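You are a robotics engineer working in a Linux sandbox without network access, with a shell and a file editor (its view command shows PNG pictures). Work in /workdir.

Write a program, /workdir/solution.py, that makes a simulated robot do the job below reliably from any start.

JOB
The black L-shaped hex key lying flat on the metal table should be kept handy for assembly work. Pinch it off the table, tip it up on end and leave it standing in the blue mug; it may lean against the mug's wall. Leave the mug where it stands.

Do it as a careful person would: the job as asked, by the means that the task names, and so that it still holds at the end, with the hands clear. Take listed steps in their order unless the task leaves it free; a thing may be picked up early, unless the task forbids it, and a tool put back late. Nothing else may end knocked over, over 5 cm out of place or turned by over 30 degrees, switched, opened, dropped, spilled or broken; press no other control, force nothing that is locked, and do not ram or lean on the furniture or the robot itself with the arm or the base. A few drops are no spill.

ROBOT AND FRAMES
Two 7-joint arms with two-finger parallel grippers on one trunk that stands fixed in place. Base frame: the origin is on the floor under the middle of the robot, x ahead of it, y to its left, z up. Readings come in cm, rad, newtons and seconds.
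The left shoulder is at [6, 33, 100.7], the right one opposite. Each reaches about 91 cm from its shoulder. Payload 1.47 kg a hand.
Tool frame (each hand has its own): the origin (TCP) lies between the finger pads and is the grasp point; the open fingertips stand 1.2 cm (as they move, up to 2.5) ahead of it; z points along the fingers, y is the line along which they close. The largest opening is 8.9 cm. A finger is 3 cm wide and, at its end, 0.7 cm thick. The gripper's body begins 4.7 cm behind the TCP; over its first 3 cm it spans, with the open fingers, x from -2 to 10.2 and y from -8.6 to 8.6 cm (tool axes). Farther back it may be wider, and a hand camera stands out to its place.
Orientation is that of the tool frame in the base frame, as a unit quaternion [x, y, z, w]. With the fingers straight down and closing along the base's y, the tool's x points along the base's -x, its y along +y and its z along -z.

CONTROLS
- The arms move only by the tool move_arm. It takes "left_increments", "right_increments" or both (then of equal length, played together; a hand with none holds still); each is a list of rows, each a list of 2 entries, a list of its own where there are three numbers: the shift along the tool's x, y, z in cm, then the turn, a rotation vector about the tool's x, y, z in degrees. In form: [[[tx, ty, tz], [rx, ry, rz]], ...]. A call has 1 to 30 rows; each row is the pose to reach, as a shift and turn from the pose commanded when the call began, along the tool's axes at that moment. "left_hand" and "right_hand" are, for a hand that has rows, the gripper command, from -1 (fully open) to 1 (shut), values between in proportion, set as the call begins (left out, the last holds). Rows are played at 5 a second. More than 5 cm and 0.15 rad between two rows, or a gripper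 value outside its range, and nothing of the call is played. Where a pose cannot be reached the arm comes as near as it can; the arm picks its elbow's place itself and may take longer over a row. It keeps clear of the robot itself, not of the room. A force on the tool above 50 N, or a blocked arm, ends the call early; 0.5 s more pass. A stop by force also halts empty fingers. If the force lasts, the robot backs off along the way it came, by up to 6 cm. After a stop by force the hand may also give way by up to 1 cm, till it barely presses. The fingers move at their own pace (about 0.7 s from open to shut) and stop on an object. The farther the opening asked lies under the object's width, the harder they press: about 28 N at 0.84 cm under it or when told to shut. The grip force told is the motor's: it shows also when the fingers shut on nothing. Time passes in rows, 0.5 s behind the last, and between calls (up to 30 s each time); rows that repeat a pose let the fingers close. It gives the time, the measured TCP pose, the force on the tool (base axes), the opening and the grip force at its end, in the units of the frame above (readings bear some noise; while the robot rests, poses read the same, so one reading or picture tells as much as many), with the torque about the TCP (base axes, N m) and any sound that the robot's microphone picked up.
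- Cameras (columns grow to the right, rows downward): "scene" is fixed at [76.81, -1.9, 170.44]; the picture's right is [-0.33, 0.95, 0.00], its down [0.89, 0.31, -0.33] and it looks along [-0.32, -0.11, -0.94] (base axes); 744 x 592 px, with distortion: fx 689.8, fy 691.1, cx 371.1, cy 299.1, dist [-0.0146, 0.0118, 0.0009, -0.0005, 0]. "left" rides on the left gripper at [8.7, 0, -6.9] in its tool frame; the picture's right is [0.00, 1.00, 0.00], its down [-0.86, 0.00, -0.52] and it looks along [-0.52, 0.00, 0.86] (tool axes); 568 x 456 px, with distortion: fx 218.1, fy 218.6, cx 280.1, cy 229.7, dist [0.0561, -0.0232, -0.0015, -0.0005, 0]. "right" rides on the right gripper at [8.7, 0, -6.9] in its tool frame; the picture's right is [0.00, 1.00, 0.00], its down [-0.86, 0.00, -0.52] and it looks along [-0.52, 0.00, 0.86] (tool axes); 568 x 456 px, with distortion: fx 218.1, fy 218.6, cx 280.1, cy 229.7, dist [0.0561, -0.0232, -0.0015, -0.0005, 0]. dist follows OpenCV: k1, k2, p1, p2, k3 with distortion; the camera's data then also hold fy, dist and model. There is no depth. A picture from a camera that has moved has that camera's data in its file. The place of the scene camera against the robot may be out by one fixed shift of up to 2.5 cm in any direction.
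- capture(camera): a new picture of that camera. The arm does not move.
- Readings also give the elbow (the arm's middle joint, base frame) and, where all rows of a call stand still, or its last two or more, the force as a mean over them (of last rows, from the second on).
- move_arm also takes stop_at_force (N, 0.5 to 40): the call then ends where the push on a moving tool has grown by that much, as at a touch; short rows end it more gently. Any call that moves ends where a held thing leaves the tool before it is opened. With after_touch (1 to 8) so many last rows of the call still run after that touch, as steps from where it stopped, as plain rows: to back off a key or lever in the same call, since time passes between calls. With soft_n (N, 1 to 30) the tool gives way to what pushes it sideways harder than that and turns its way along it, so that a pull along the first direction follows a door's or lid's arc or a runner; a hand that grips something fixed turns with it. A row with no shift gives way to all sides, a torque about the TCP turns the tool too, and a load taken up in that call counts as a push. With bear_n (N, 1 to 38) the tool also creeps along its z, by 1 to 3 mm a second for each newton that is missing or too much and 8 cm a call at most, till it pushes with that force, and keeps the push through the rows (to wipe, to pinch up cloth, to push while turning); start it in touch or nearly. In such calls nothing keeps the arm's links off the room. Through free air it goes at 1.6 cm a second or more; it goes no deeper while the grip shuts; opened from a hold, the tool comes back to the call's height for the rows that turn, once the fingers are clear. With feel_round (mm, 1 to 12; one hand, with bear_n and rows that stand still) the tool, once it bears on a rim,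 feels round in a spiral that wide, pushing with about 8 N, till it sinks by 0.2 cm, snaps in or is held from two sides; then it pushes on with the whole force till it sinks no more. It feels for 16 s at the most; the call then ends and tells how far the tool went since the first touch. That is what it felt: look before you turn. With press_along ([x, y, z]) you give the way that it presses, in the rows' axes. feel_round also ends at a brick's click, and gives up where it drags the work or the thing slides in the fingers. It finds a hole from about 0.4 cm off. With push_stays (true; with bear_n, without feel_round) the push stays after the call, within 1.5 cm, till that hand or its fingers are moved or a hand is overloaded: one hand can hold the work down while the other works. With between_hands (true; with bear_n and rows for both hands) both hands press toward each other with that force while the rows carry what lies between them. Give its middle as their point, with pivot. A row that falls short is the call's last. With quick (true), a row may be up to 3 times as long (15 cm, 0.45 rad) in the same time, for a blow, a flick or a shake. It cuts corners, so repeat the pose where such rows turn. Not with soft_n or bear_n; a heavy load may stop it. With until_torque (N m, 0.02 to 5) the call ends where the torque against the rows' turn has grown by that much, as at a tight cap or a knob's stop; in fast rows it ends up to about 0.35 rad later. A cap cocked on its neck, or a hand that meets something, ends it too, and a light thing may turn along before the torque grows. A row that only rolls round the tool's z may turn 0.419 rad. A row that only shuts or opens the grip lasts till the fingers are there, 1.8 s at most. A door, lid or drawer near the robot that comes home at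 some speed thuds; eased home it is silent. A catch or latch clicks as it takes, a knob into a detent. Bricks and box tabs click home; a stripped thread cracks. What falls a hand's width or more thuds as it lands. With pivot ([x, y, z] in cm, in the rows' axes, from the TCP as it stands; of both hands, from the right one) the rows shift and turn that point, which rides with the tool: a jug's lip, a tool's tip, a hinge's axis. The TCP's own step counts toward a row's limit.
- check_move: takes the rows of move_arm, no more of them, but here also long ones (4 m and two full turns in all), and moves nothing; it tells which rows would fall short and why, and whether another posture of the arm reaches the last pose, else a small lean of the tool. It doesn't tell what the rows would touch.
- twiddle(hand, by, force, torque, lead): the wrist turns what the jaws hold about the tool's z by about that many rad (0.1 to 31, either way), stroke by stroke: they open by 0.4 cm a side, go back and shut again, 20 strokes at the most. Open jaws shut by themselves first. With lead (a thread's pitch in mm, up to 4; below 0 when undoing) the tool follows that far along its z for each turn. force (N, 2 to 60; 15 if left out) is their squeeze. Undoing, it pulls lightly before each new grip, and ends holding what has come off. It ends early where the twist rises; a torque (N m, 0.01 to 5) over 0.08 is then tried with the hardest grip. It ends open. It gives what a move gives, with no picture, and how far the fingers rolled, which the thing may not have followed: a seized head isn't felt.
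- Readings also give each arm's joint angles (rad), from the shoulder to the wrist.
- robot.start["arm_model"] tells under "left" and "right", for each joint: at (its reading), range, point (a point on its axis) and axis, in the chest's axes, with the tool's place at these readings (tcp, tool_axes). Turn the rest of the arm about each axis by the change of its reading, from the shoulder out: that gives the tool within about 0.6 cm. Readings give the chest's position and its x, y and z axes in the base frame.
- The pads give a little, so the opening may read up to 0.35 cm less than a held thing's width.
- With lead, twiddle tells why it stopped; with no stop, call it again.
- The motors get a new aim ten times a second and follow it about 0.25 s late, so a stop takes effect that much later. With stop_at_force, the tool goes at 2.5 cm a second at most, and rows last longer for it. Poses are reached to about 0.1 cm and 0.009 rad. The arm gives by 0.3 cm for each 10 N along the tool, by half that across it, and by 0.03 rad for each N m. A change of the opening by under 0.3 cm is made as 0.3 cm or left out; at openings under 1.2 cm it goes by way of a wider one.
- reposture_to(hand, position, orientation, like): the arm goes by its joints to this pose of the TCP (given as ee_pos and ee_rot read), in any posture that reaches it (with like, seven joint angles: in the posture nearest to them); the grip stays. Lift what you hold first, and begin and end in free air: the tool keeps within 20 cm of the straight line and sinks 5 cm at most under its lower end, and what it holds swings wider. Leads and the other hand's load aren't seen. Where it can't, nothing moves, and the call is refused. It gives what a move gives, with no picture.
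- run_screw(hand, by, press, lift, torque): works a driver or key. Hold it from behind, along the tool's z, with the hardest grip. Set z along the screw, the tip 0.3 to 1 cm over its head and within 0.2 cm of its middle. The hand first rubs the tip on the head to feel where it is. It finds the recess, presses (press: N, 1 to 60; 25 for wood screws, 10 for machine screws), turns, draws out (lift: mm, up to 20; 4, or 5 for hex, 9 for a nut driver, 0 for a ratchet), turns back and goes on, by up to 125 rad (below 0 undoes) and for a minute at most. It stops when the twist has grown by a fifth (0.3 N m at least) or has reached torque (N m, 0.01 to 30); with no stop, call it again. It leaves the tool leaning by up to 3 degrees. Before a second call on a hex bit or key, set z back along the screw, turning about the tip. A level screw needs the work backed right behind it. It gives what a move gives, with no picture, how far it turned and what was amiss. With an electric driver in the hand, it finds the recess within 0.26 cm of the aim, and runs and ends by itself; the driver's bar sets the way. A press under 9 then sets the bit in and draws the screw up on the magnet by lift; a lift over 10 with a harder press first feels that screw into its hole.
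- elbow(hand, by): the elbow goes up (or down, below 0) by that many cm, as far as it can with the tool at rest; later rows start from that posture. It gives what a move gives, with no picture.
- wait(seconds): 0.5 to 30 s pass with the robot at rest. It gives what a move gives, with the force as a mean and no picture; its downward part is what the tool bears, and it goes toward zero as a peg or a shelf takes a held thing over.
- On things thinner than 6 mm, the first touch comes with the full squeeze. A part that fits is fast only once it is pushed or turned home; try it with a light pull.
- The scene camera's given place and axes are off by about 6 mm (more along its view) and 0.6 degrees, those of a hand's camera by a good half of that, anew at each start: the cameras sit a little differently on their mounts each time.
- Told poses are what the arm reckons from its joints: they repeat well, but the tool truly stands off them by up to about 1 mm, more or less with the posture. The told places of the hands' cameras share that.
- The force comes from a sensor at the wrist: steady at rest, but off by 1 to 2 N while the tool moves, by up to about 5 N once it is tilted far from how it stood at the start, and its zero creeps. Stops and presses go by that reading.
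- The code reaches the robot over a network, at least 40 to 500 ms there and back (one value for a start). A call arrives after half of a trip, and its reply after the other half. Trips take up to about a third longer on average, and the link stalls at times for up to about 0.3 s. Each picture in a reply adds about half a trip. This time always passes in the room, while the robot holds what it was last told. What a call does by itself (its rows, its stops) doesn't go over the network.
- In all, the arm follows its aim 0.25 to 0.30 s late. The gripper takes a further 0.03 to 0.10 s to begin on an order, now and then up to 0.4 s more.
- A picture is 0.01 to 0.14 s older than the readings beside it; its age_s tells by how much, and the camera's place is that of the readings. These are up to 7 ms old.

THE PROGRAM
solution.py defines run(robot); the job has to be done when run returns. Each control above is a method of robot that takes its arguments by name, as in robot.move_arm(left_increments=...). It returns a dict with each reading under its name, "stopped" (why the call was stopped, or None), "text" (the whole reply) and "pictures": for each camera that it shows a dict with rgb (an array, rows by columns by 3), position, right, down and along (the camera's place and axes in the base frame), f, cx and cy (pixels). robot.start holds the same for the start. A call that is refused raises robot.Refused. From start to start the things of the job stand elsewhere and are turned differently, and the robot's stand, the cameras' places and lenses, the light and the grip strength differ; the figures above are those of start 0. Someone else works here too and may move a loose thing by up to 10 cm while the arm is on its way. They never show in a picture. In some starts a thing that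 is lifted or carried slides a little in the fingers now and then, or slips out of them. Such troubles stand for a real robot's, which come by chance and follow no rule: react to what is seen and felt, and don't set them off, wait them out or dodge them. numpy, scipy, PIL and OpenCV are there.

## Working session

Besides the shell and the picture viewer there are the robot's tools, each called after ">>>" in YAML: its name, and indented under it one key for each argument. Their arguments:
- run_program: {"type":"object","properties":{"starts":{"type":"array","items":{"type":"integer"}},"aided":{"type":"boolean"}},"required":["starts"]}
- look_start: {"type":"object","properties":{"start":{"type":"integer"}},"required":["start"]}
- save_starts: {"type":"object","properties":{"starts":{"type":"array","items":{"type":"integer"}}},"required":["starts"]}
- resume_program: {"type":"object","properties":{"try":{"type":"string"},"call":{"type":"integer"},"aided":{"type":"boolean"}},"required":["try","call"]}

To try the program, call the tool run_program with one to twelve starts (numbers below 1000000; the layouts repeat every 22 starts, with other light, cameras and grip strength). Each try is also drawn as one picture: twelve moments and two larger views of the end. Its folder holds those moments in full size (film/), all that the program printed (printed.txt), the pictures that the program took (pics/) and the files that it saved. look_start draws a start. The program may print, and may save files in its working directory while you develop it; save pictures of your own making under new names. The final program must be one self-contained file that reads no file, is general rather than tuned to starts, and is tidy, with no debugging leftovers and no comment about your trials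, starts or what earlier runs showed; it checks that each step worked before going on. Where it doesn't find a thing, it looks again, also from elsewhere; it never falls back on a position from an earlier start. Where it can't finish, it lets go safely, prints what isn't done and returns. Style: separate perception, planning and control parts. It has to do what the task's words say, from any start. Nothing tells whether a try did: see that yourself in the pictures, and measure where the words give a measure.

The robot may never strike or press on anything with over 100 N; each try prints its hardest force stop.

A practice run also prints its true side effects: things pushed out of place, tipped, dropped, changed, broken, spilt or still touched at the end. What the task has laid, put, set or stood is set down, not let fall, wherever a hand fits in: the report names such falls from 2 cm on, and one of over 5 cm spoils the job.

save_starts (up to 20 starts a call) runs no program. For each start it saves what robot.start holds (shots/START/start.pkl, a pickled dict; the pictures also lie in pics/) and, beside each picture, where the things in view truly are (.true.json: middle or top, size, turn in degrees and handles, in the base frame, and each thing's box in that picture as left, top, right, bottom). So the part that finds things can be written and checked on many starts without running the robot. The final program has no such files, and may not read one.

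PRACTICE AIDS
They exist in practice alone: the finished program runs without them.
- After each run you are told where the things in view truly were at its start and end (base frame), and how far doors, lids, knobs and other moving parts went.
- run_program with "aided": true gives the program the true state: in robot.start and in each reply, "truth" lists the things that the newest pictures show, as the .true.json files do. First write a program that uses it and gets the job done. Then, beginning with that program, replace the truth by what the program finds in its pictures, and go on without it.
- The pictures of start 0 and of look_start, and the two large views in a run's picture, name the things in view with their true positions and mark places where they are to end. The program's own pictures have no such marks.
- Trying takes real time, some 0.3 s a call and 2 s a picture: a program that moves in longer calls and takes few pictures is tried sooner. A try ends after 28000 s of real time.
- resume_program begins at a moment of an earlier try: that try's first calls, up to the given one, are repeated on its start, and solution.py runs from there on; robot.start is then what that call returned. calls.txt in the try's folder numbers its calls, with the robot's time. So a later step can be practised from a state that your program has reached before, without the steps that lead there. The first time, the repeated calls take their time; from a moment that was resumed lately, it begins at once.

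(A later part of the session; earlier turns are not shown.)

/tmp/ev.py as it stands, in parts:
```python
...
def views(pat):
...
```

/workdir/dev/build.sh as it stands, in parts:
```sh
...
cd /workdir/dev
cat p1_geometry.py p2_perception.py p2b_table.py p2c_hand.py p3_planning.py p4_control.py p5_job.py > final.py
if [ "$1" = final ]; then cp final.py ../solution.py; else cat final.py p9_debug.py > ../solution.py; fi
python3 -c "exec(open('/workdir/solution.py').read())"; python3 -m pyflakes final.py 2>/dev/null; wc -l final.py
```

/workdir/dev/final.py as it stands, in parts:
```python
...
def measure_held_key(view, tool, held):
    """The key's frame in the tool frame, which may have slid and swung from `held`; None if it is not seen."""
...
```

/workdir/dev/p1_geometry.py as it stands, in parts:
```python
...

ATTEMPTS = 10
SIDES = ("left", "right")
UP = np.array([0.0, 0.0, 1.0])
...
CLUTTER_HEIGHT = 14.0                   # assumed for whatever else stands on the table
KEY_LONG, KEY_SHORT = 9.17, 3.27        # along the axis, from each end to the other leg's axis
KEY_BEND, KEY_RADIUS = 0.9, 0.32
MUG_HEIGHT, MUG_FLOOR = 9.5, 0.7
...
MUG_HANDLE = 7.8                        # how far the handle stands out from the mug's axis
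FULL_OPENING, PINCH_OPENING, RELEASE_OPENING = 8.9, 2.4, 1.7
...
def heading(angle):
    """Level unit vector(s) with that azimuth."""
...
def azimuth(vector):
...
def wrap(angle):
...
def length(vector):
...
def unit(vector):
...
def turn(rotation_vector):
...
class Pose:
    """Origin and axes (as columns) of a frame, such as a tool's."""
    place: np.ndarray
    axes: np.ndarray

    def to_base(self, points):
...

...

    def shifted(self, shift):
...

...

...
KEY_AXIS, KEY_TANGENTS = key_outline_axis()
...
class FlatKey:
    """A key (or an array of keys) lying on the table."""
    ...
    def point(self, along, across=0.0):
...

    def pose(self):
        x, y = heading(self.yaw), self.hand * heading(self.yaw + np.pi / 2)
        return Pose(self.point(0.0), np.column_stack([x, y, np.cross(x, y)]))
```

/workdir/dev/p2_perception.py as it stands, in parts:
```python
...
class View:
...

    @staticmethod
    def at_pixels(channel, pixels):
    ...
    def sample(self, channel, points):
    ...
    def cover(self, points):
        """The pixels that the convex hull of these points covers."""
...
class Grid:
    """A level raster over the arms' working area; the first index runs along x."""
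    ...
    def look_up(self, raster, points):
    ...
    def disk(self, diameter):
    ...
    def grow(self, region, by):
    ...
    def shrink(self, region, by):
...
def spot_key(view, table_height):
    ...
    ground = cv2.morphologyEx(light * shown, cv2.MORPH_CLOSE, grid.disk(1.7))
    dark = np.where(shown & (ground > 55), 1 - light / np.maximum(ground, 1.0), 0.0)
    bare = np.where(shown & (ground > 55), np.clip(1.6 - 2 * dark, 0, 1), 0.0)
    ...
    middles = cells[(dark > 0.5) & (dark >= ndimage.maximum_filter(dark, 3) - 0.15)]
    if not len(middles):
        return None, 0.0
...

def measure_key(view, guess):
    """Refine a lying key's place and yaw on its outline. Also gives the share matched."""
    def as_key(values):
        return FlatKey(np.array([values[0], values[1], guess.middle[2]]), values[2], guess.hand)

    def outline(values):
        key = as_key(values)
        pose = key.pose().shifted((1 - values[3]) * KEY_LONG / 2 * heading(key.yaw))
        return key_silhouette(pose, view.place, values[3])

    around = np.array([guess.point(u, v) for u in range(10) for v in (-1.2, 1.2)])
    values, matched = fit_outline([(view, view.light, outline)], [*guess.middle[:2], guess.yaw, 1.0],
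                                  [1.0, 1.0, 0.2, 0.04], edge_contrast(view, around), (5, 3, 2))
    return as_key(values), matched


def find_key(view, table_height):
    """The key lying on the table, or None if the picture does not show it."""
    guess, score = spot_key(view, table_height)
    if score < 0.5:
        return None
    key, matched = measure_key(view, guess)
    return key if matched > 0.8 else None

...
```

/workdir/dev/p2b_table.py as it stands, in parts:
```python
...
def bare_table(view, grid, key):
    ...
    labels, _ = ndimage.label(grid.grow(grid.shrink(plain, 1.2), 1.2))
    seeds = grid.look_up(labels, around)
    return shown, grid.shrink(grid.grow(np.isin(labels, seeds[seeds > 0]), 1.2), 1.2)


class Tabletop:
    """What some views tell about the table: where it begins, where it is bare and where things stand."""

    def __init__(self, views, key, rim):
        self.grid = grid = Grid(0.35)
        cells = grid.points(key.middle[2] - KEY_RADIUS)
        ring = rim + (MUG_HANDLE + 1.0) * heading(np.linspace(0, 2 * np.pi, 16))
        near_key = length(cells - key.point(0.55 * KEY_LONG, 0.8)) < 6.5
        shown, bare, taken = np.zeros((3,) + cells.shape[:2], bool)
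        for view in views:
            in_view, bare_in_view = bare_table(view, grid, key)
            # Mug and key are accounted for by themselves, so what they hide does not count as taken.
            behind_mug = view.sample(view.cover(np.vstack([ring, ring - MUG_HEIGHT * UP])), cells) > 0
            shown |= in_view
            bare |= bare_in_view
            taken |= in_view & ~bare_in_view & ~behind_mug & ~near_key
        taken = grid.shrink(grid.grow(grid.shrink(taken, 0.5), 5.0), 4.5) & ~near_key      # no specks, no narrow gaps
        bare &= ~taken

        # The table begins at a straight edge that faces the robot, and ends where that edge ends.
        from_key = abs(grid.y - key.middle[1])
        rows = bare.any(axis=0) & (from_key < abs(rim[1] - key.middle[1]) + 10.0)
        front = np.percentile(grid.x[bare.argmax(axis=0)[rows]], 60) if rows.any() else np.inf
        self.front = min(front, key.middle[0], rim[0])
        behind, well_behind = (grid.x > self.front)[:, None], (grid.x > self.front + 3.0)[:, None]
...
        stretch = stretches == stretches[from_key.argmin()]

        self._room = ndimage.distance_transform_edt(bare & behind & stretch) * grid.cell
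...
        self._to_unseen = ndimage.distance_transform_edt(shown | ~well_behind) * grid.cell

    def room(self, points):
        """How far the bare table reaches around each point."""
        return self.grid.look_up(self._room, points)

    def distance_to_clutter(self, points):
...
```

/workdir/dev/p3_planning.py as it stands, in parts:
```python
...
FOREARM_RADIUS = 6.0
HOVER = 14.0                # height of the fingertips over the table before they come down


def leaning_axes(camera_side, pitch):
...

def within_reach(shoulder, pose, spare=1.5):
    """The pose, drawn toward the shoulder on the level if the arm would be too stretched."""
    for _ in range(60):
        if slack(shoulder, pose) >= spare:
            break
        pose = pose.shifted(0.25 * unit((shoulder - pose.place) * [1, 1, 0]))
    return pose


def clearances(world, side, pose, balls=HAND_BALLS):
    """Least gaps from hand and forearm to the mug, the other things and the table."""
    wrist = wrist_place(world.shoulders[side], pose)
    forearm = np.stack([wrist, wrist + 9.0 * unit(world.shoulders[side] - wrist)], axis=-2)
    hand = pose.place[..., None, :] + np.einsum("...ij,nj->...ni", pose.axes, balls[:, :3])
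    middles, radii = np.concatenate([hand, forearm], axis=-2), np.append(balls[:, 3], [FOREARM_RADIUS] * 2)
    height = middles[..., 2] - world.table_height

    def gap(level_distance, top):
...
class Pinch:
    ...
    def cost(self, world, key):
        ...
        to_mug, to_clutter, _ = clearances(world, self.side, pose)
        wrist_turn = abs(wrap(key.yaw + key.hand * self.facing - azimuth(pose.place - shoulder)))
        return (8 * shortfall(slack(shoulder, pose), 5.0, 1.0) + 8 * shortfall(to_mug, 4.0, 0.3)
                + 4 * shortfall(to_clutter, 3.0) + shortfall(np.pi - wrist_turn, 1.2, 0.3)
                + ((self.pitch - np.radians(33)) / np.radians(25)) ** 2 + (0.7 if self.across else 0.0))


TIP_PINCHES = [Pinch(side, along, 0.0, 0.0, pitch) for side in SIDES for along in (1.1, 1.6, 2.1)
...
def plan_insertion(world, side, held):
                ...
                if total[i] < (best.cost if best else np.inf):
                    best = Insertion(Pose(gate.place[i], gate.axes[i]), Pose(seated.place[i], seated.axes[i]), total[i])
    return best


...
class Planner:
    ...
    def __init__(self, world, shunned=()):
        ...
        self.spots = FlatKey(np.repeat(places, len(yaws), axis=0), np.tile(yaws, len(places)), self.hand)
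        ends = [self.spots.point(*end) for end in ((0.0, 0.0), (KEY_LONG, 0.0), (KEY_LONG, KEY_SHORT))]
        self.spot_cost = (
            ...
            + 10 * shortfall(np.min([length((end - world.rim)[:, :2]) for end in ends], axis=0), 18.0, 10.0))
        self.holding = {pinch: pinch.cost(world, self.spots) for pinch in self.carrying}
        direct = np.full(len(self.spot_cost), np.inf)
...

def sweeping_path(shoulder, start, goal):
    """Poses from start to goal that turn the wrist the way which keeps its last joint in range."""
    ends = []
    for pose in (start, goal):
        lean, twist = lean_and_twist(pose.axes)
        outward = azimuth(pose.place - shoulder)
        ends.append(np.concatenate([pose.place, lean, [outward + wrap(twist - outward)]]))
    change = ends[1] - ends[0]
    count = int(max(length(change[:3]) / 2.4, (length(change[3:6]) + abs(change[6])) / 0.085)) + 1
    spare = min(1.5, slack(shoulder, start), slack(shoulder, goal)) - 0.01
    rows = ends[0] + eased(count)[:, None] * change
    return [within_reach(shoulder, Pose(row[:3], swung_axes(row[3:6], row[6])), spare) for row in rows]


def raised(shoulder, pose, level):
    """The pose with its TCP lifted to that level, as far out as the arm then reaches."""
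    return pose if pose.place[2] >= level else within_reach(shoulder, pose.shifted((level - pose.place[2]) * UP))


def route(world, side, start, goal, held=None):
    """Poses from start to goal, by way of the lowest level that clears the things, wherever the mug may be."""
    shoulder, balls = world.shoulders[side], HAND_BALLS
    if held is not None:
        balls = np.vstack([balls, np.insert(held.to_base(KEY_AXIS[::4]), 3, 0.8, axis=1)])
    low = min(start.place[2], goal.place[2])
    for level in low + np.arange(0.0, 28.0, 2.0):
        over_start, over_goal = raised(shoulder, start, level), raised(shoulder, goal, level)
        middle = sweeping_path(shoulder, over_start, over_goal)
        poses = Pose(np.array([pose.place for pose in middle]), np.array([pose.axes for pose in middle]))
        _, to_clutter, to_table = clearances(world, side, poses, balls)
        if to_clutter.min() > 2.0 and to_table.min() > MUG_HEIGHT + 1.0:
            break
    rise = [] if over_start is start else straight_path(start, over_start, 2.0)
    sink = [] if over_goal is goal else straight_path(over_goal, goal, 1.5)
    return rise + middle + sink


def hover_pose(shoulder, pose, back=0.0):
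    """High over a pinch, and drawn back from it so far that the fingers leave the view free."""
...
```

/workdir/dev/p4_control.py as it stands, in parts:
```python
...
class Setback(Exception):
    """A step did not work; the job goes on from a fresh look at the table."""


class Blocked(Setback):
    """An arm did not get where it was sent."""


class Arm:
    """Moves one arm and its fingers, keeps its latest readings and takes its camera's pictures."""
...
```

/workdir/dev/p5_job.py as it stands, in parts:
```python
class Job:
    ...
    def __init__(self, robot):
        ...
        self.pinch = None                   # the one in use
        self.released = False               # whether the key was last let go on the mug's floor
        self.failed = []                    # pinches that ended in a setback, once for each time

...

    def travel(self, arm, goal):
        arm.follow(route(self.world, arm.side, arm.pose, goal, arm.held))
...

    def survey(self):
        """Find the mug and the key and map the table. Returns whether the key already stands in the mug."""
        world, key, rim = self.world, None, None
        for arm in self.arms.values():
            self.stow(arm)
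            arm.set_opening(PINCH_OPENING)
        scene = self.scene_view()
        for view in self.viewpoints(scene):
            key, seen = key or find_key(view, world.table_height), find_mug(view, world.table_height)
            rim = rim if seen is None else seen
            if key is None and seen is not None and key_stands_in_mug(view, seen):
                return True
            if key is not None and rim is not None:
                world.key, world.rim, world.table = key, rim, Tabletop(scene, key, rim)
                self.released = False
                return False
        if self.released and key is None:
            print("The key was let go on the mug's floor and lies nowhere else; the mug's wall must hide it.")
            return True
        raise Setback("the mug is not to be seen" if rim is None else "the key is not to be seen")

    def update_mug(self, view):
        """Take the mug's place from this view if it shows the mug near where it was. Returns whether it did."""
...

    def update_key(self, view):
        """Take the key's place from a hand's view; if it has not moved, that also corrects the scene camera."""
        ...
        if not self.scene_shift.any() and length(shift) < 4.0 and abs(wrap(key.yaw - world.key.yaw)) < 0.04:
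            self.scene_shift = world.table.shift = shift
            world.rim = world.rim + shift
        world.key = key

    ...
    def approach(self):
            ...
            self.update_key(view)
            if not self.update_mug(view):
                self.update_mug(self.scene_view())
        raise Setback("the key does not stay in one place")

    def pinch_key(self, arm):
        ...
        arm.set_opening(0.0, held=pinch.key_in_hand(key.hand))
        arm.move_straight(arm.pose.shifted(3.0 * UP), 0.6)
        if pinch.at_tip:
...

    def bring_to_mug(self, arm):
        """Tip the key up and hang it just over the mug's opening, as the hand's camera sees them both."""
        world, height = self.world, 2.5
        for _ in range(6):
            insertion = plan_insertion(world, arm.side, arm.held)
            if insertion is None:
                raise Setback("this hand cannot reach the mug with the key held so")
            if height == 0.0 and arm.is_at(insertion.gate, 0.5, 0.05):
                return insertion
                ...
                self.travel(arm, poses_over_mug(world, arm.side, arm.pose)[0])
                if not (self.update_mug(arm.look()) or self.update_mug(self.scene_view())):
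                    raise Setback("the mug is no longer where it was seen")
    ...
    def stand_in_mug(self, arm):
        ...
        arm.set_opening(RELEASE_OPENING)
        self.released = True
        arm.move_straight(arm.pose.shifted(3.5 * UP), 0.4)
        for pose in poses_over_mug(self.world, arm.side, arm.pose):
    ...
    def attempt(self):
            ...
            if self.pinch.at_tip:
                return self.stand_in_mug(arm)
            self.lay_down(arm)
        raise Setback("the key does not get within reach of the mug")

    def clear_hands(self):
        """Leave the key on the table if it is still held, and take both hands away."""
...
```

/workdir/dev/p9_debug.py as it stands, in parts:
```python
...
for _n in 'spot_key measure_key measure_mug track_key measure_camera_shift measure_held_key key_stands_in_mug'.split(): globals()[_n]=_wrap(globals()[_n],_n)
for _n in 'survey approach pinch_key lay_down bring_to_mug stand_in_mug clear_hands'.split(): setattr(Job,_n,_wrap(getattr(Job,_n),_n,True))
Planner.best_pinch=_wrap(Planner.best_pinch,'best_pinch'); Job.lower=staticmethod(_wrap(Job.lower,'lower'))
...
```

View /tmp/a.png

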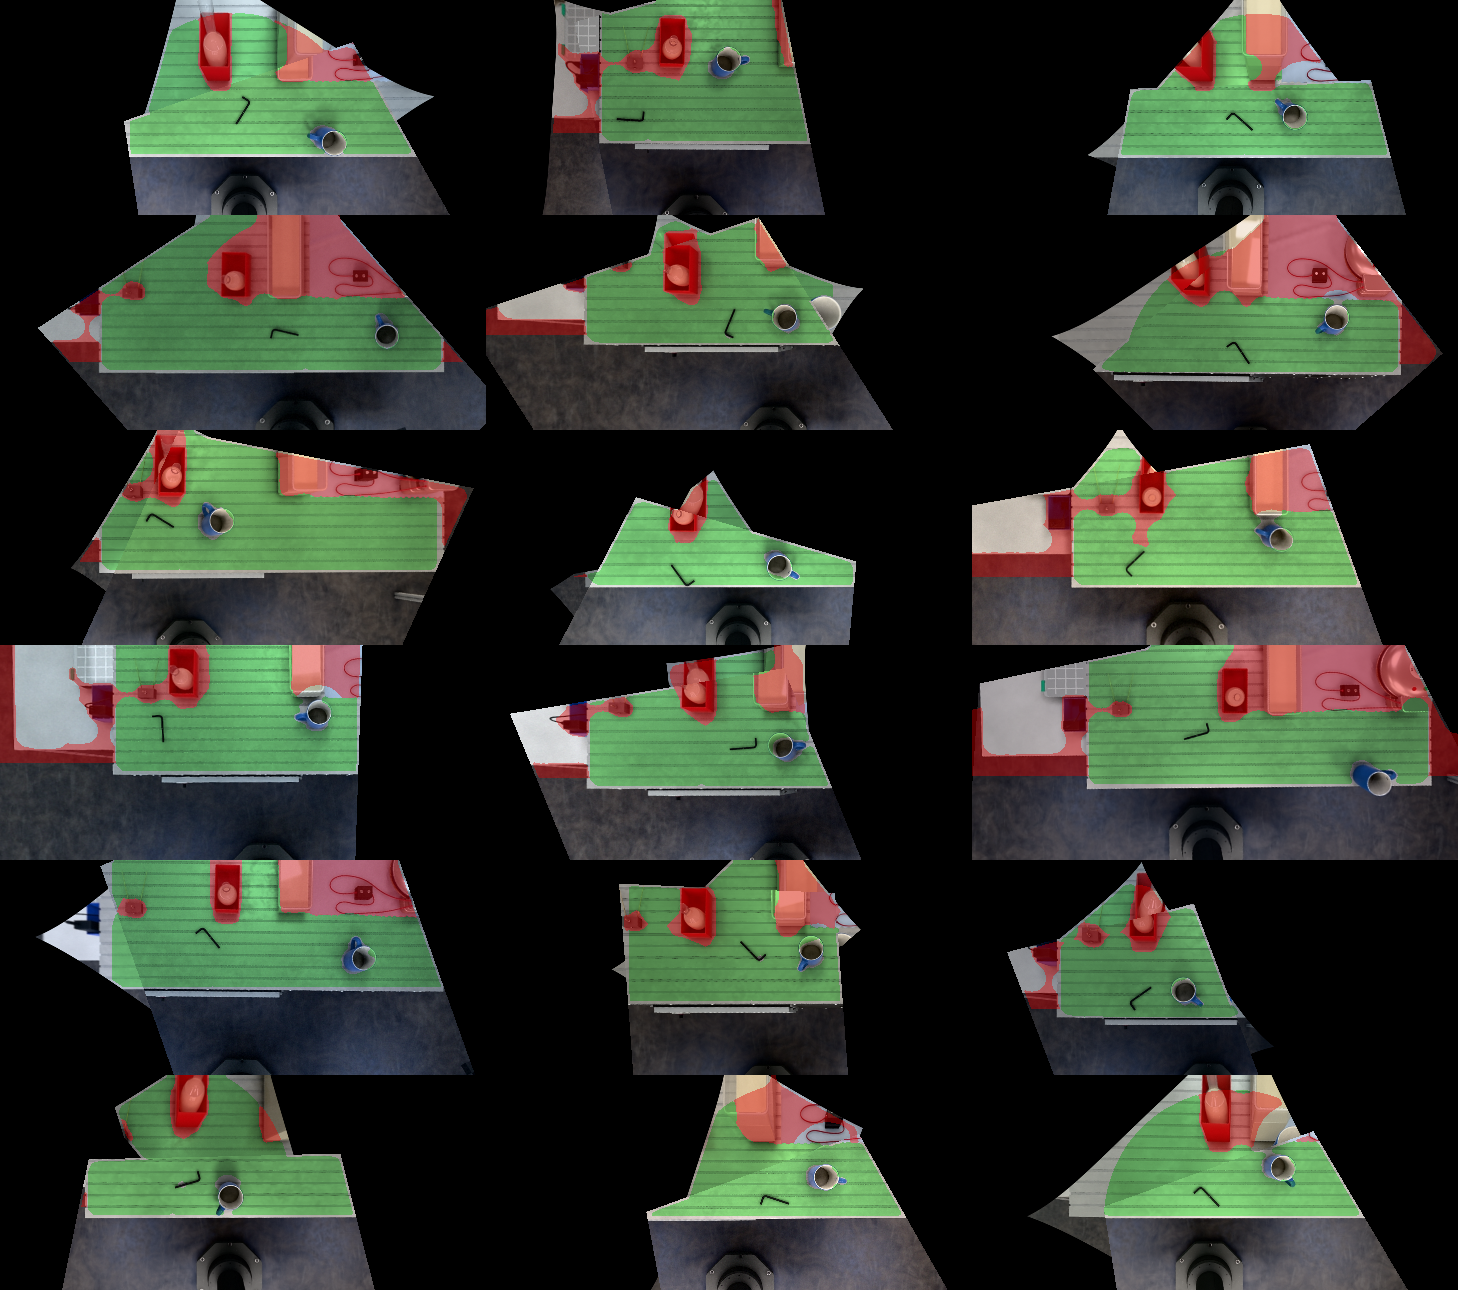

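```bash
cd /workdir/dev; python3 - <<'E'
import re
def sub(f,old,new):
    s=open(f).read(); assert s.count(old)==1,(f,old,s.count(old)); open(f,'w').write(s.replace(old,new))
def between(f,a,b,new):
    s=open(f).read(); i=s.index(a); j=s.index(b,i) if b else len(s); open(f,'w').write(s[:i]+new+s[j:])

# ---------- table
between('p2b_table.py','    seeds = grid.look_up',None,'''    seeds = grid.look_up(labels, around)
    bare = grid.shrink(grid.grow(np.isin(labels, seeds[seeds > 0]), 1.2), 1.2)
    return shown & bare.any(), bare


class Tabletop:
    """What the views so far tell about the table: where it begins, where it is bare and where things stand."""

    def __init__(self):
        self.grid = Grid(0.35)
        self._rasters = np.zeros((3, len(self.grid.x), len(self.grid.y)), bool)     # shown, bare, taken
        self.front = self._room = self._to_things = self._to_unseen = None

    def shift(self, shift):
        """Correct the place of all that was seen so far; it takes effect with the next view."""
        self._rasters = ndimage.shift(self._rasters, np.append(0.0, shift[:2] / self.grid.cell), order=0)

    def add(self, view, key, rim):
        """Take in one more view. Key and mug are accounted for by themselves, so what they hide is not taken."""
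        grid = self.grid
        cells = grid.points(key.middle[2] - KEY_RADIUS)
        ring = rim + (MUG_HANDLE + 1.0) * heading(np.linspace(0, 2 * np.pi, 16))
        behind_mug = view.sample(view.cover(np.vstack([ring, ring - MUG_HEIGHT * UP])), cells) > 0
        near_key = length(cells - key.point(0.55 * KEY_LONG, 0.8)) < 6.5
        shown, bare = bare_table(view, grid, key)
        self._rasters |= [shown, bare, shown & ~bare & ~behind_mug & ~near_key]
        shown, bare, taken = self._rasters
        taken = grid.shrink(grid.grow(grid.shrink(taken, 0.5), 5.0), 4.5) & ~near_key      # no specks, no narrow gaps
        bare = bare & ~taken

        # The table begins at a straight edge that faces the robot, and ends where that edge ends.
        from_key = abs(grid.y - key.middle[1])
        rows = bare.any(axis=0) & (from_key < abs(rim[1] - key.middle[1]) + 10.0)
        front = np.percentile(grid.x[bare.argmax(axis=0)[rows]], 60) if rows.any() else np.inf
        self.front = min(front, key.middle[0], rim[0])
        behind, well_behind = (grid.x > self.front)[:, None], (grid.x > self.front + 3.0)[:, None]
        stretches, _ = ndimage.label((shown & ~taken & behind & ~well_behind).any(axis=0) | (from_key < 5.0))
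        stretch = stretches == stretches[from_key.argmin()]

        self._room = ndimage.distance_transform_edt(bare & behind & stretch) * grid.cell
        self._to_things = ndimage.distance_transform_edt(~taken | ~well_behind) * grid.cell
        self._to_unseen = ndimage.distance_transform_edt(shown | ~well_behind) * grid.cell

    def room(self, points):
        """How far the bare table reaches around each point."""
        return self.grid.look_up(self._room, points)

    def distance_to_clutter(self, points):
        """Level distance to the nearest thing; what the views leave out counts as a bit farther."""
        return np.minimum(self.grid.look_up(self._to_things, points), self.grid.look_up(self._to_unseen, points) + 3.0)

    def avoid(self, point):
        """Take note that the table is not bare at this point."""
        self._room = np.minimum(self._room, length((self.grid.points(0.0) - point)[..., :2]))


''')

# ---------- geometry
f='p1_geometry.py'
sub(f,"ATTEMPTS = 10\n","PATIENCE = 20                           # setbacks before giving up\n")
sub(f,'''    """Origin and axes (as columns) of a frame, such as a tool's."""
    place: np.ndarray
    axes: np.ndarray
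''','''    """Origin and axes (as columns) of a frame, such as a tool's, or of an array of frames."""
    place: np.ndarray
    axes: np.ndarray

    def __getitem__(self, index):
        return Pose(self.place[index], self.axes[index])
''')
sub(f,'''    def pose(self):
        x, y =''','''    def corners(self):
        """Tip, heel and toe."""
        return np.array([self.point(0.0), self.point(KEY_LONG), self.point(KEY_LONG, KEY_SHORT)])

    def pose(self):
        x, y =''')

# ---------- key detection
f='p2_perception.py'
between(f,'    dark = np.where(shown & (ground > 55)','    if not len(middles)','''    lit = shown & (ground > np.maximum(0.55 * cv2.dilate(ground, grid.disk(8.0)), 55.0))
    shade = 1 - light / np.maximum(ground, 1.0)
    dark, bare = lit * np.clip(1.5 * shade - 0.15, 0, 1), lit * np.clip(1.6 - 2 * shade, 0, 1)
    middles = cells[(dark > 0.5) & (dark >= ndimage.maximum_filter(dark, 3) - 0.15)]
    beyond = shown & ~lit       # a key may stick out over the table's edge, where it hardly shows
    dark, bare = dark + 0.65 * beyond, bare + 0.85 * beyond
''')
between(f,'def measure_key(view, guess):','def find_key','''def measure_key(view, guess):
    """Refine a lying key's place and yaw on its outline, as far as that has light ground beside it.

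    Also gives the share matched.
    """
    points, outward, _ = key_silhouette(guess.pose(), view.place)
    ground = view.sample(view.light, points + 0.7 * outward)
    lit = ground > 0.55 * np.percentile(ground, 70)

    def as_key(values):
        return FlatKey(np.array([values[0], values[1], guess.middle[2]]), values[2], guess.hand)

    def outline(values):
        key = as_key(values)
        pose = key.pose().shifted((1 - values[3]) * KEY_LONG / 2 * heading(key.yaw))
        return [part[lit] for part in key_silhouette(pose, view.place, values[3])]

    values, matched = fit_outline([(view, view.light, outline)], [*guess.middle[:2], guess.yaw, 1.0],
                                  [1.0, 1.0, 0.2, 0.04], edge_contrast(view, points + 0.9 * outward), (5, 3, 2))
    return as_key(values), matched * min(lit.mean() / 0.6, 1.0)


''')

# ---------- planning
f='p3_planning.py'
sub(f,"HOVER = 14.0                # height of the fingertips over the table before they come down\n",
"""HOVER = 14.0                # height of the fingertips over the table before they come down
LIFT = 3.5                  # height at which the key is carried, so that no harm comes of a slip
""")
between(f,'def within_reach','def clearances','''def within_reach(shoulder, pose, spare=1.5):
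    """The pose, drawn toward the shoulder on the level if the arm would be too stretched."""
    for _ in range(60):
        too_far = slack(shoulder, pose) < spare
        if not too_far.any():
            break
        pose = pose.shifted(0.25 * too_far[..., None] * unit((shoulder - pose.place) * [1, 1, 0]))
    return pose


def hand_and_key_balls(held):
    if held is None:
        return HAND_BALLS
    return np.vstack([HAND_BALLS, np.insert(held.to_base(KEY_AXIS[::4]), 3, 0.8, axis=1)])


''')
sub(f,'''        wrist_turn = abs(wrap(key.yaw + key.hand * self.facing - azimuth(pose.place - shoulder)))
        return (8 * shortfall(slack(shoulder, pose), 5.0, 1.0) + 8 * shortfall(to_mug, 4.0, 0.3)
''','''        wrist_turn = abs(wrap(key.yaw + key.hand * self.facing - azimuth(pose.place - shoulder)))
        # The fingertips need table under them, and a key that sticks out over its edge is not tipped up from there.
        on_table = key.corners()[..., 0].min(axis=0) if self.at_tip else key.point(self.along, self.across)[..., 0]
        return (8 * shortfall(slack(shoulder, pose), 5.0, 1.0) + 8 * shortfall(to_mug, 4.0, 0.3)
                + 2 * shortfall(on_table - world.table.front, 2.0, -0.3)
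''')
sub(f,"best = Insertion(Pose(gate.place[i], gate.axes[i]), Pose(seated.place[i], seated.axes[i]), total[i])\n    return best\n",
'''best = Insertion(gate[i], seated[i], total[i])
    return best


def plan_tipping_up(world, side, start, held, gate):
    """A pose near `start` that hangs the key low over roomy table, the hand turned as it will be at the gate."""
    shoulder = world.shoulders[side]
    feet = Grid(2.0).points(world.table_height + LIFT).reshape(-1, 3)
    axes = turn(np.outer(azimuth(feet - shoulder) - azimuth(world.rim - shoulder), UP)) @ gate.axes
    poses = Pose(feet - axes @ held.to_base(np.array([KEY_LONG, 0.0, 0.0])), axes)
    to_mug, to_clutter, _ = clearances(world, side, poses, hand_and_key_balls(held))
    cost = (10 * shortfall(world.table.room(feet), 10.0) + 10 * shortfall(to_mug, 9.0, 2.0)
            + 6 * shortfall(to_clutter, 5.0) + 8 * shortfall(slack(shoulder, poses), 5.0, 1.5)
            + (length(poses.place - start.place) / 15.0) ** 2)
    return poses[cost.argmin()]
''')
between(f,'        ends = [self.spots.point(*end)','        self.holding =','''        corners = self.spots.corners()
        self.spot_cost = (10 * shortfall(world.table.room(corners).min(axis=0), 8.0, 2.5)
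                          + 10 * shortfall(length((corners - world.rim)[..., :2]).min(axis=0), 18.0, 10.0))
''')
between(f,'def sweeping_path','def hover_pose','''def sweeping_path(shoulder, start, goal):
    """An array of poses from start to goal that turn the wrist the way which keeps its last joint in range."""
    ends = []
    for pose in (start, goal):
        lean, twist = lean_and_twist(pose.axes)
        outward = azimuth(pose.place - shoulder)
        ends.append(np.concatenate([pose.place, lean, [outward + wrap(twist - outward)]]))
    change = ends[1] - ends[0]
    count = int(max(length(change[:3]) / 2.2, (length(change[3:6]) + abs(change[6])) / 0.085)) + 1
    rows = ends[0] + eased(count)[:, None] * change
    return Pose(rows[:, :3], swung_axes(rows[:, 3:6], rows[:, 6]))


def route(world, side, start, goal, held=None, low=False):
    """Poses from start to goal, each lifted as far as it takes to clear the things.

    A low route keeps close to the table. Any other stays over the mug's height, wherever the mug may be.
    """
    shoulder, balls = world.shoulders[side], hand_and_key_balls(held)
    spare = min(1.5, slack(shoulder, start), slack(shoulder, goal)) - 0.01
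    path, lifts = sweeping_path(shoulder, start, goal), np.arange(0.0, 28.0, 0.5)
    wanted = np.array([0.0, 2.0, MUG_HEIGHT + 1.0])
    if low:
        at_ends = np.minimum(*(clearances(world, side, pose, balls) for pose in (start, goal)))
        wanted = np.clip(at_ends - 0.3, [1.0, 0.0, 1.5], [3.0, 2.0, 2.0])
    gaps = clearances(world, side, within_reach(shoulder, path.shifted(lifts[:, None, None] * UP), spare), balls)
    needed = lifts[np.minimum((np.stack(gaps, axis=-1) < wanted).any(axis=-1).sum(axis=0), len(lifts) - 1)]

    rows = np.arange(len(needed))
    ramp = 1.2 * (np.hypot(rows[:, None] - rows, 2.0) - 2.0)
    lift = (needed - ramp).max(axis=1)
    path = within_reach(shoulder, path.shifted(lift[:, None] * UP), spare)
    rise = straight_path(start, path[0], 2.0)[:-1] if lift[0] > 0 else []
    sink = straight_path(path[-1], goal, 1.5) if lift[-1] > 0 else []
    return rise + [path[row] for row in rows] + sink


''')

# ---------- control
f='p4_control.py'
sub(f,'''    """A step did not work; the job goes on from a fresh look at the table."""
''','''    """A step did not work; the job goes on from a fresh look at the table."""
    weight = 1


class Missing(Setback):
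    """No camera has found a thing, from any side."""
    weight = 7
''')

f='p5_job.py'
between(f,'    def travel(self','    @staticmethod','''    def travel(self, arm, goal, low=False):
        arm.follow(route(self.world, arm.side, arm.pose, goal, arm.held, low))

    def stow(self, arm):
        """Take an empty hand out of the way: along a planned path while it is low, and then by the joints."""
        rest = rest_pose(arm.shoulder)
        if arm.is_at(rest, 1.5, 0.1):
            return
        too_low = self.world.table_height + CLUTTER_HEIGHT + 9.0 - arm.pose.place[2]
        if too_low > 0:
            try:
                self.travel(arm, rest)
            except Blocked:
                arm.feel_toward(within_reach(arm.shoulder, arm.pose.shifted(too_low * UP)), 10.0, 0.5)
        if not arm.take_posture(rest):
            self.travel(arm, rest)

''')
between(f,'    def survey(self','    def update_mug','''    def survey(self):
        """Find the mug and the key and map the table. Returns whether the key already stands in the mug."""
        world, key, rim = self.world, None, None
        for arm in self.arms.values():
            self.stow(arm)
            arm.set_opening(PINCH_OPENING)
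        scene = self.scene_view()
        for view in self.viewpoints(scene):
            key, seen = key or find_key(view, world.table_height), find_mug(view, world.table_height)
            rim = rim if seen is None else seen
            if key is None and seen is not None and key_stands_in_mug(view, seen):
                return True
            if key is not None and rim is not None:
                world.key, world.rim, world.table = key, rim, Tabletop()
                for each in {scene, view}:
                    world.table.add(each, key, rim)
                return False
        raise Missing("the mug is not to be seen" if rim is None else "the key is not to be seen")

''')
sub(f,'''    def update_key(self, view):''','''    def check_mug(self, view):
        """Like update_mug, with a look from the scene camera if this view does not show the mug."""
        return self.update_mug(view) or self.update_mug(self.scene_view())

    def update_key(self, view):''')
sub(f,'''            self.scene_shift = world.table.shift = shift
            world.rim = world.rim + shift
''','''            self.scene_shift, world.rim = shift, world.rim + shift
            world.table.shift(shift)
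''')
sub(f,'''            if not self.update_mug(view):
                self.update_mug(self.scene_view())
''','''            self.check_mug(view)
            self.world.table.add(view, self.world.key, self.world.rim)
''')
between(f,'        arm.move_straight(arm.pose.shifted(3.0 * UP), 0.6)','    def bring_to_mug','''        arm.move_straight(arm.pose.shifted(LIFT * UP), 0.6)

    def lay_down(self, arm):
        """Lay the key on the table where it is easiest to go on from."""
        world = self.world
        for _ in range(3):
            self.update_mug(self.scene_view())
            spot = self.planner().best_spot(self.pinch, arm.pose.place)[0] or world.key
            pose = self.pinch.pose(spot)
            self.travel(arm, pose.shifted(LIFT * UP), low=True)
            if self.lower(arm, pose, 0.7, 2.5) > 0.6:
                arm.feel_toward(pose, 8.0, 0.25)        # presses a key flat that has swung in the fingers
            if -0.6 < arm.pose.place[2] - pose.place[2] < 2.0:
                arm.set_opening(PINCH_OPENING)
                arm.move_straight(hover_pose(arm.shoulder, pose))
                world.key = spot
                return
            world.table.avoid(spot.middle)
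        raise Setback("there is no free spot for the key")

    def insertion(self, arm):
        insertion = plan_insertion(self.world, arm.side, arm.held)
        if insertion is None:
            raise Setback("this hand cannot reach the mug with the key held so")
        return insertion

    def tip_up(self, arm):
        """Turn the key up on end, low over the table."""
        view = arm.look()
        held = measure_held_key(view, arm.pose, arm.held)
        if held is None:
            raise Setback("the key does not sit in the fingers as it should")
        arm.held = held
        self.check_mug(view)
        self.travel(arm, plan_tipping_up(self.world, arm.side, arm.pose, held, self.insertion(arm).gate), low=True)
        arm.held = measure_held_key(arm.look(), arm.pose, held) or held

''')
sub(f,'''        """Tip the key up and hang it just over''','''        """Hang the key just over''')
sub(f,'''            insertion = plan_insertion(world, arm.side, arm.held)
            if insertion is None:
                raise Setback("this hand cannot reach the mug with the key held so")
''','''            insertion = self.insertion(arm)
''')
sub(f,"if not (self.update_mug(arm.look()) or self.update_mug(self.scene_view())):","if not self.check_mug(arm.look()):")
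sub(f,"        self.released = True\n","")
sub(f,"        self.released = False               # whether the key was last let go on the mug's floor\n","")
sub(f,'''                return self.stand_in_mug(arm)
''','''                self.tip_up(arm)
                self.stand_in_mug(arm)
                return
''')
between(f,'    def clear_hands',None,'''    def let_go(self, arm):
        """Lay a key that is still held on a free spot or, failing that, on whatever is under the hand."""
        try:
            self.lay_down(arm)
        except (Setback, self.robot.Refused):
            if arm.held is not None:
                arm.feel_toward(arm.pose.shifted((self.world.table_height - arm.pose.place[2]) * UP), 4.0, 0.3)
                arm.set_opening(PINCH_OPENING)

    def clear_hands(self):
        for arm in self.arms.values():
            try:
                if arm.held is not None:
                    self.let_go(arm)
                self.stow(arm)
            except (Setback, self.robot.Refused) as trouble:
                print(f"The {arm.side} hand could not be cleared away: {trouble}.")


def run(robot):
    job, patience = Job(robot), PATIENCE
    while patience > 0:
        try:
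            job.attempt()
            print("The hex key stands in the mug.")
            break
        except (Setback, robot.Refused) as trouble:
            print(f"Setback: {trouble}.")
            job.failed.append(job.pinch)
            patience -= getattr(trouble, "weight", 1)
    else:
        print("Not done: the hex key is not seen to stand in the mug.")
    job.clear_hands()
''')
sub('p9_debug.py',"survey approach pinch_key lay_down","survey approach pinch_key tip_up lay_down")
E
./build.sh
cat > /tmp/t6.py <<'E'
import sys,time
exec(open('/tmp/ev.py').read())
from multiprocessing import Pool
def tkey(t):
    k=[x for x in t or [] if 'hex' in x['name']]
    return k[0] if k else None
def job(d):
    o=[]
    for n,i,g,v,P in views(d):
        k=tkey(g['truth']); w=g['last'].get(g['cam']+'_grip_width',9)
        if P is not None and P.place[2]<95: continue
        flat=k is not None and k['foot_top_z'][1]<86
        gs,sc=spot_key(v,85.); key,m=measure_key(v,gs) if gs is not None and sc>0.3 else (None,0)
        err=None if key is None or k is None else float(length((key.point(4.6,1.4)-k['centre'])[:2]))
        o.append((n,i,g['cam'],flat,round(float(sc),2),round(float(m),2),err and round(err,1)))
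    return o
if __name__=='__main__':
    R=sum(Pool(2).map(job,sorted(glob.glob(sys.argv[1]))),[])
    pickle.dump(R,open('/tmp/R.pkl','wb'))
    good=[r for r in R if r[3] and r[6] is not None and r[6]<4.5]
    print(len(R),len(good))
    print('weak true',[r[:3]+r[4:] for r in good if r[4]<0.6 or r[5]<0.87])
    print('false',[r for r in R if r not in good and r[5]>0.6])
    print('missed',[r[:3]+r[4:] for r in R if r[3] and r not in good])
E
time OMP_NUM_THREADS=1 python3 /tmp/t6.py '/workdir/runs/00[678]_*'
```

```text
1304 final.py
315 174
weak true [('s/006_start1', 6, 'scene', 0.58, 0.87, 0.7), ('/008_start16', 12, 'scene', 0.67, 0.68, 1.6), ('/008_start20', 15, 'left', 0.55, 0.81, 2.9), ('/008_start20', 19, 'left', 0.54, 0.8, 2.9), ('/008_start20', 23, 'left', 0.55, 0.78, 2.8), ('/008_start20', 24, 'left', 0.71, 0.71, 3.0), ('/008_start20', 32, 'left', 0.56, 0.77, 2.9), ('/008_start20', 33, 'left', 0.65, 0.43, 2.9), ('/008_start20', 41, 'left', 0.55, 0.8, 2.9), ('/008_start20', 42, 'left', 0.75, 0.48, 2.9), ('/008_start20', 45, 'right', 0.83, 0.85, 0.3), ('/008_start20', 52, 'scene', 0.58, 0.99, 2.2), ('/008_start20', 53, 'scene', 0.58, 0.99, 2.4), ('/008_start20', 55, 'left', 0.57, 0.77, 1.6), ('/008_start20', 56, 'right', 0.59, 0.98, 0.6), ('/008_start20', 59, 'right', 0.49, 0.76, 1.4), ('/008_start20', 60, 'right', 0.54, 0.7, 1.0), ('/008_start20', 61, 'scene', 0.58, 0.99, 2.6), ('/008_start20', 62, 'scene', 0.58, 0.99, 2.7), ('/008_start20', 64, 'left', 0.59, 0.79, 1.0), ('/008_start20', 65, 'right', 0.59, 0.98, 1.5), ('/008_start20', 68, 'right', 0.47, 0.78, 2.0), ('/008_start20', 69, 'right', 0.52, 0.64, 1.1), ('/008_start20', 70, 'scene', 0.58, 0.98, 3.2), ('/008_start20', 71, 'scene', 0.57, 0.98, 2.6), ('/008_start20', 73, 'left', 0.55, 0.84, 1.5), ('/008_start20',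 74, 'right', 0.46, 0.94, 1.3), ('/008_start20', 78, 'right', 0.5, 0.59, 1.8)]
false [('s/006_start1', 14, 'left', False, 0.52, 0.73, 53.6), ('s/006_start1', 16, 'left', False, 0.45, 0.66, 62.7), ('s/006_start1', 17, 'left', False, 0.56, 0.89, 53.9), ('s/006_start1', 19, 'left', False, 0.53, 0.65, 52.1), ('s/006_start1', 21, 'left', False, 0.51, 0.61, 52.4), ('s/006_start1', 22, 'left', False, 0.58, 0.88, 54.6), ('s/006_start1', 24, 'left', False, 0.93, 0.69, 4.9), ('s/006_start1', 29, 'left', False, 0.44, 0.62, 61.7), ('s/006_start1', 30, 'left', False, 0.55, 0.83, 51.8), ('s/006_start1', 32, 'scene', False, 0.47, 0.66, 16.0), ('s/006_start2', 4, 'right', False, 0.55, 0.8, 92.1), ('s/006_start2', 5, 'right', False, 0.47, 0.64, 86.8), ('s/006_start2', 6, 'right', False, 0.48, 0.68, 25.9), ('s/006_start3', 5, 'right', False, 0.44, 0.64, 32.3), ('s/006_start3', 6, 'right', False, 0.52, 0.74, 15.1), ('s/006_start3', 7, 'right', False, 0.32, 0.66, 31.7), ('/007_start10', 8, 'left', False, 0.5, 0.62, 23.9), ('/007_start10', 14, 'right', False, 0.43, 0.63, 37.8), ('/007_start10', 15, 'right', False, 0.46, 0.83, 81.6), ('/007_start10', 17, 'right', False, 0.47, 0.79, 80.9), ('/007_start11', 5, 'scene', False, 0.52, 0.88, 35.2), ('s/007_start4', 3, 'left', False, 0.39, 0.62, 27.1), ('s/007_start4', 4, 'scene', False, 0.51, 0.78, 44.3), ('s/007_start4', 10, 'left', False, 0.32, 0.68, 62.6), ('s/007_start4', 12, 'scene', False, 0.52, 0.8, 4.7), ('s/007_start4', 15, 'scene', True, 0.65, 0.81, 13.6), ('s/007_start4', 18, 'right', False, 0.54, 0.97, 32.6), ('s/007_start4', 19, 'right', False, 0.56, 0.85, 21.1), ('s/007_start4', 20, 'right', False, 0.57, 0.76, 34.2), ('s/007_start5', 2, 'scene', True, 0.57, 0.83, 29.5), ('s/007_start5', 5, 'scene', False, 0.57, 0.81, 32.2), ('s/007_start5',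 7, 'scene', True, 0.55, 0.95, 15.9), ('s/007_start6', 9, 'left', False, 0.38, 0.62, 55.6), ('s/007_start7', 5, 'right', False, 0.41, 0.64, 36.4), ('s/007_start7', 7, 'right', False, 0.43, 0.81, 24.1), ('s/007_start8', 9, 'left', False, 0.59, 0.83, 48.1), ('s/007_start8', 10, 'left', False, 0.43, 0.75, 47.3), ('s/007_start8', 11, 'left', False, 0.44, 0.76, 49.3), ('s/007_start9', 22, 'left', False, 0.45, 0.64, 24.3), ('s/007_start9', 23, 'left', False, 0.49, 0.61, 22.8), ('/008_start13', 9, 'scene', False, 0.58, 0.88, 3.7), ('/008_start13', 14, 'right', False, 0.43, 0.63, 41.2), ('/008_start14', 5, 'right', False, 0.5, 0.87, 98.3), ('/008_start14', 7, 'right', False, 0.52, 0.74, 24.4), ('/008_start15', 4, 'left', False, 0.4, 0.72, 27.6), ('/008_start15', 21, 'left', False, 0.32, 0.69, 54.7), ('/008_start16', 2, 'scene', True, 0.61, 0.83, 37.9), ('/008_start16', 4, 'right', False, 0.42, 0.63, 22.7), ('/008_start16', 5, 'scene', False, 0.61, 0.83, 21.2), ('/008_start16', 10, 'scene', False, 0.57, 0.83, 28.4), ('/008_start17', 2, 'scene', True, 0.5, 0.79, 11.8), ('/008_start17', 5, 'scene', False, 0.56, 0.86, 8.7), ('/008_start17', 10, 'right', False, 0.4, 0.77, 29.4), ('/008_start17', 11, 'right', False, 0.44, 0.8, 89.4), ('/008_start17', 12, 'right', False, 0.56, 0.67, 17.3), ('/008_start18', 7, 'scene', False, 0.54, 0.93, 11.7), ('/008_start18', 13, 'left', False, 0.5, 1.0, 59.1), ('/008_start18', 14, 'left', False, 0.46, 0.76, 55.8), ('/008_start20', 8, 'left', False, 0.45, 0.68, 43.8), ('/008_start20', 26, 'right', True, 0.54, 0.91, 36.1), ('/008_start20', 27, 'right', True, 0.33, 0.67, 60.2), ('/008_start20', 28, 'right', True, 0.44, 0.69, 42.9), ('/008_start20', 35, 'right', True, 0.49, 0.72, 39.8), ('/008_start20', 44, 'right', True, 0.5, 0.92, 36.0), ('/008_start20',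 48, 'right', False, 0.55, 0.84, 9.5), ('/008_start20', 54, 'left', True, 0.45, 0.65, 37.6), ('/008_start20', 57, 'right', True, 0.51, 0.89, 36.7), ('/008_start20', 58, 'right', True, 0.34, 0.84, 58.6), ('/008_start20', 63, 'left', True, 0.47, 0.61, 70.2), ('/008_start20', 66, 'right', True, 0.48, 0.74, 40.8), ('/008_start20', 67, 'right', True, 0.4, 0.72, 60.5), ('/008_start20', 75, 'right', True, 0.5, 0.89, 36.7), ('/008_start20', 76, 'right', True, 0.42, 0.63, 59.3), ('/008_start20', 77, 'right', True, 0.45, 0.67, 43.4), ('/008_start21', 4, 'right', False, 0.47, 0.9, 90.8), ('/008_start21', 5, 'right', False, 0.49, 0.89, 88.4)]
missed [('s/007_start4', 15, 'scene', 0.65, 0.81, 13.6), ('s/007_start5', 2, 'scene', 0.57, 0.83, 29.5), ('s/007_start5', 7, 'scene', 0.55, 0.95, 15.9), ('/008_start15', 14, 'scene', 0.48, 0.32, 33.5), ('/008_start15', 15, 'scene', 0.47, 0.36, 45.7), ('/008_start15', 18, 'scene', 0.48, 0.28, 33.5), ('/008_start16', 2, 'scene', 0.61, 0.83, 37.9), ('/008_start17', 2, 'scene', 0.5, 0.79, 11.8), ('/008_start18', 9, 'scene', 0.49, 0.35, 8.5), ('/008_start20', 26, 'right', 0.54, 0.91, 36.1), ('/008_start20', 27, 'right', 0.33, 0.67, 60.2), ('/008_start20', 28, 'right', 0.44, 0.69, 42.9), ('/008_start20', 29, 'right', 0.47, 0.59, 4.7), ('/008_start20', 35, 'right', 0.49, 0.72, 39.8), ('/008_start20', 36, 'right', 0.34, 0.55, 58.4), ('/008_start20', 37, 'right', 0.44, 0.58, 42.1), ('/008_start20', 38, 'right', 0.46, 0.56, 4.9), ('/008_start20', 44, 'right', 0.5, 0.92, 36.0), ('/008_start20', 54, 'left', 0.45, 0.65, 37.6), ('/008_start20', 57, 'right', 0.51, 0.89, 36.7), ('/008_start20', 58, 'right', 0.34, 0.84, 58.6), ('/008_start20', 63, 'left', 0.47, 0.61, 70.2), ('/008_start20', 66, 'right', 0.48, 0.74, 40.8), ('/008_start20', 67, 'right', 0.4, 0.72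, 60.5), ('/008_start20', 72, 'left', 0.45, 0.59, 37.5), ('/008_start20', 75, 'right', 0.5, 0.89, 36.7), ('/008_start20', 76, 'right', 0.42, 0.63, 59.3), ('/008_start20', 77, 'right', 0.45, 0.67, 43.4)]
real	1m58.837s
user	2m59.829s
sys	0m14.755s
```

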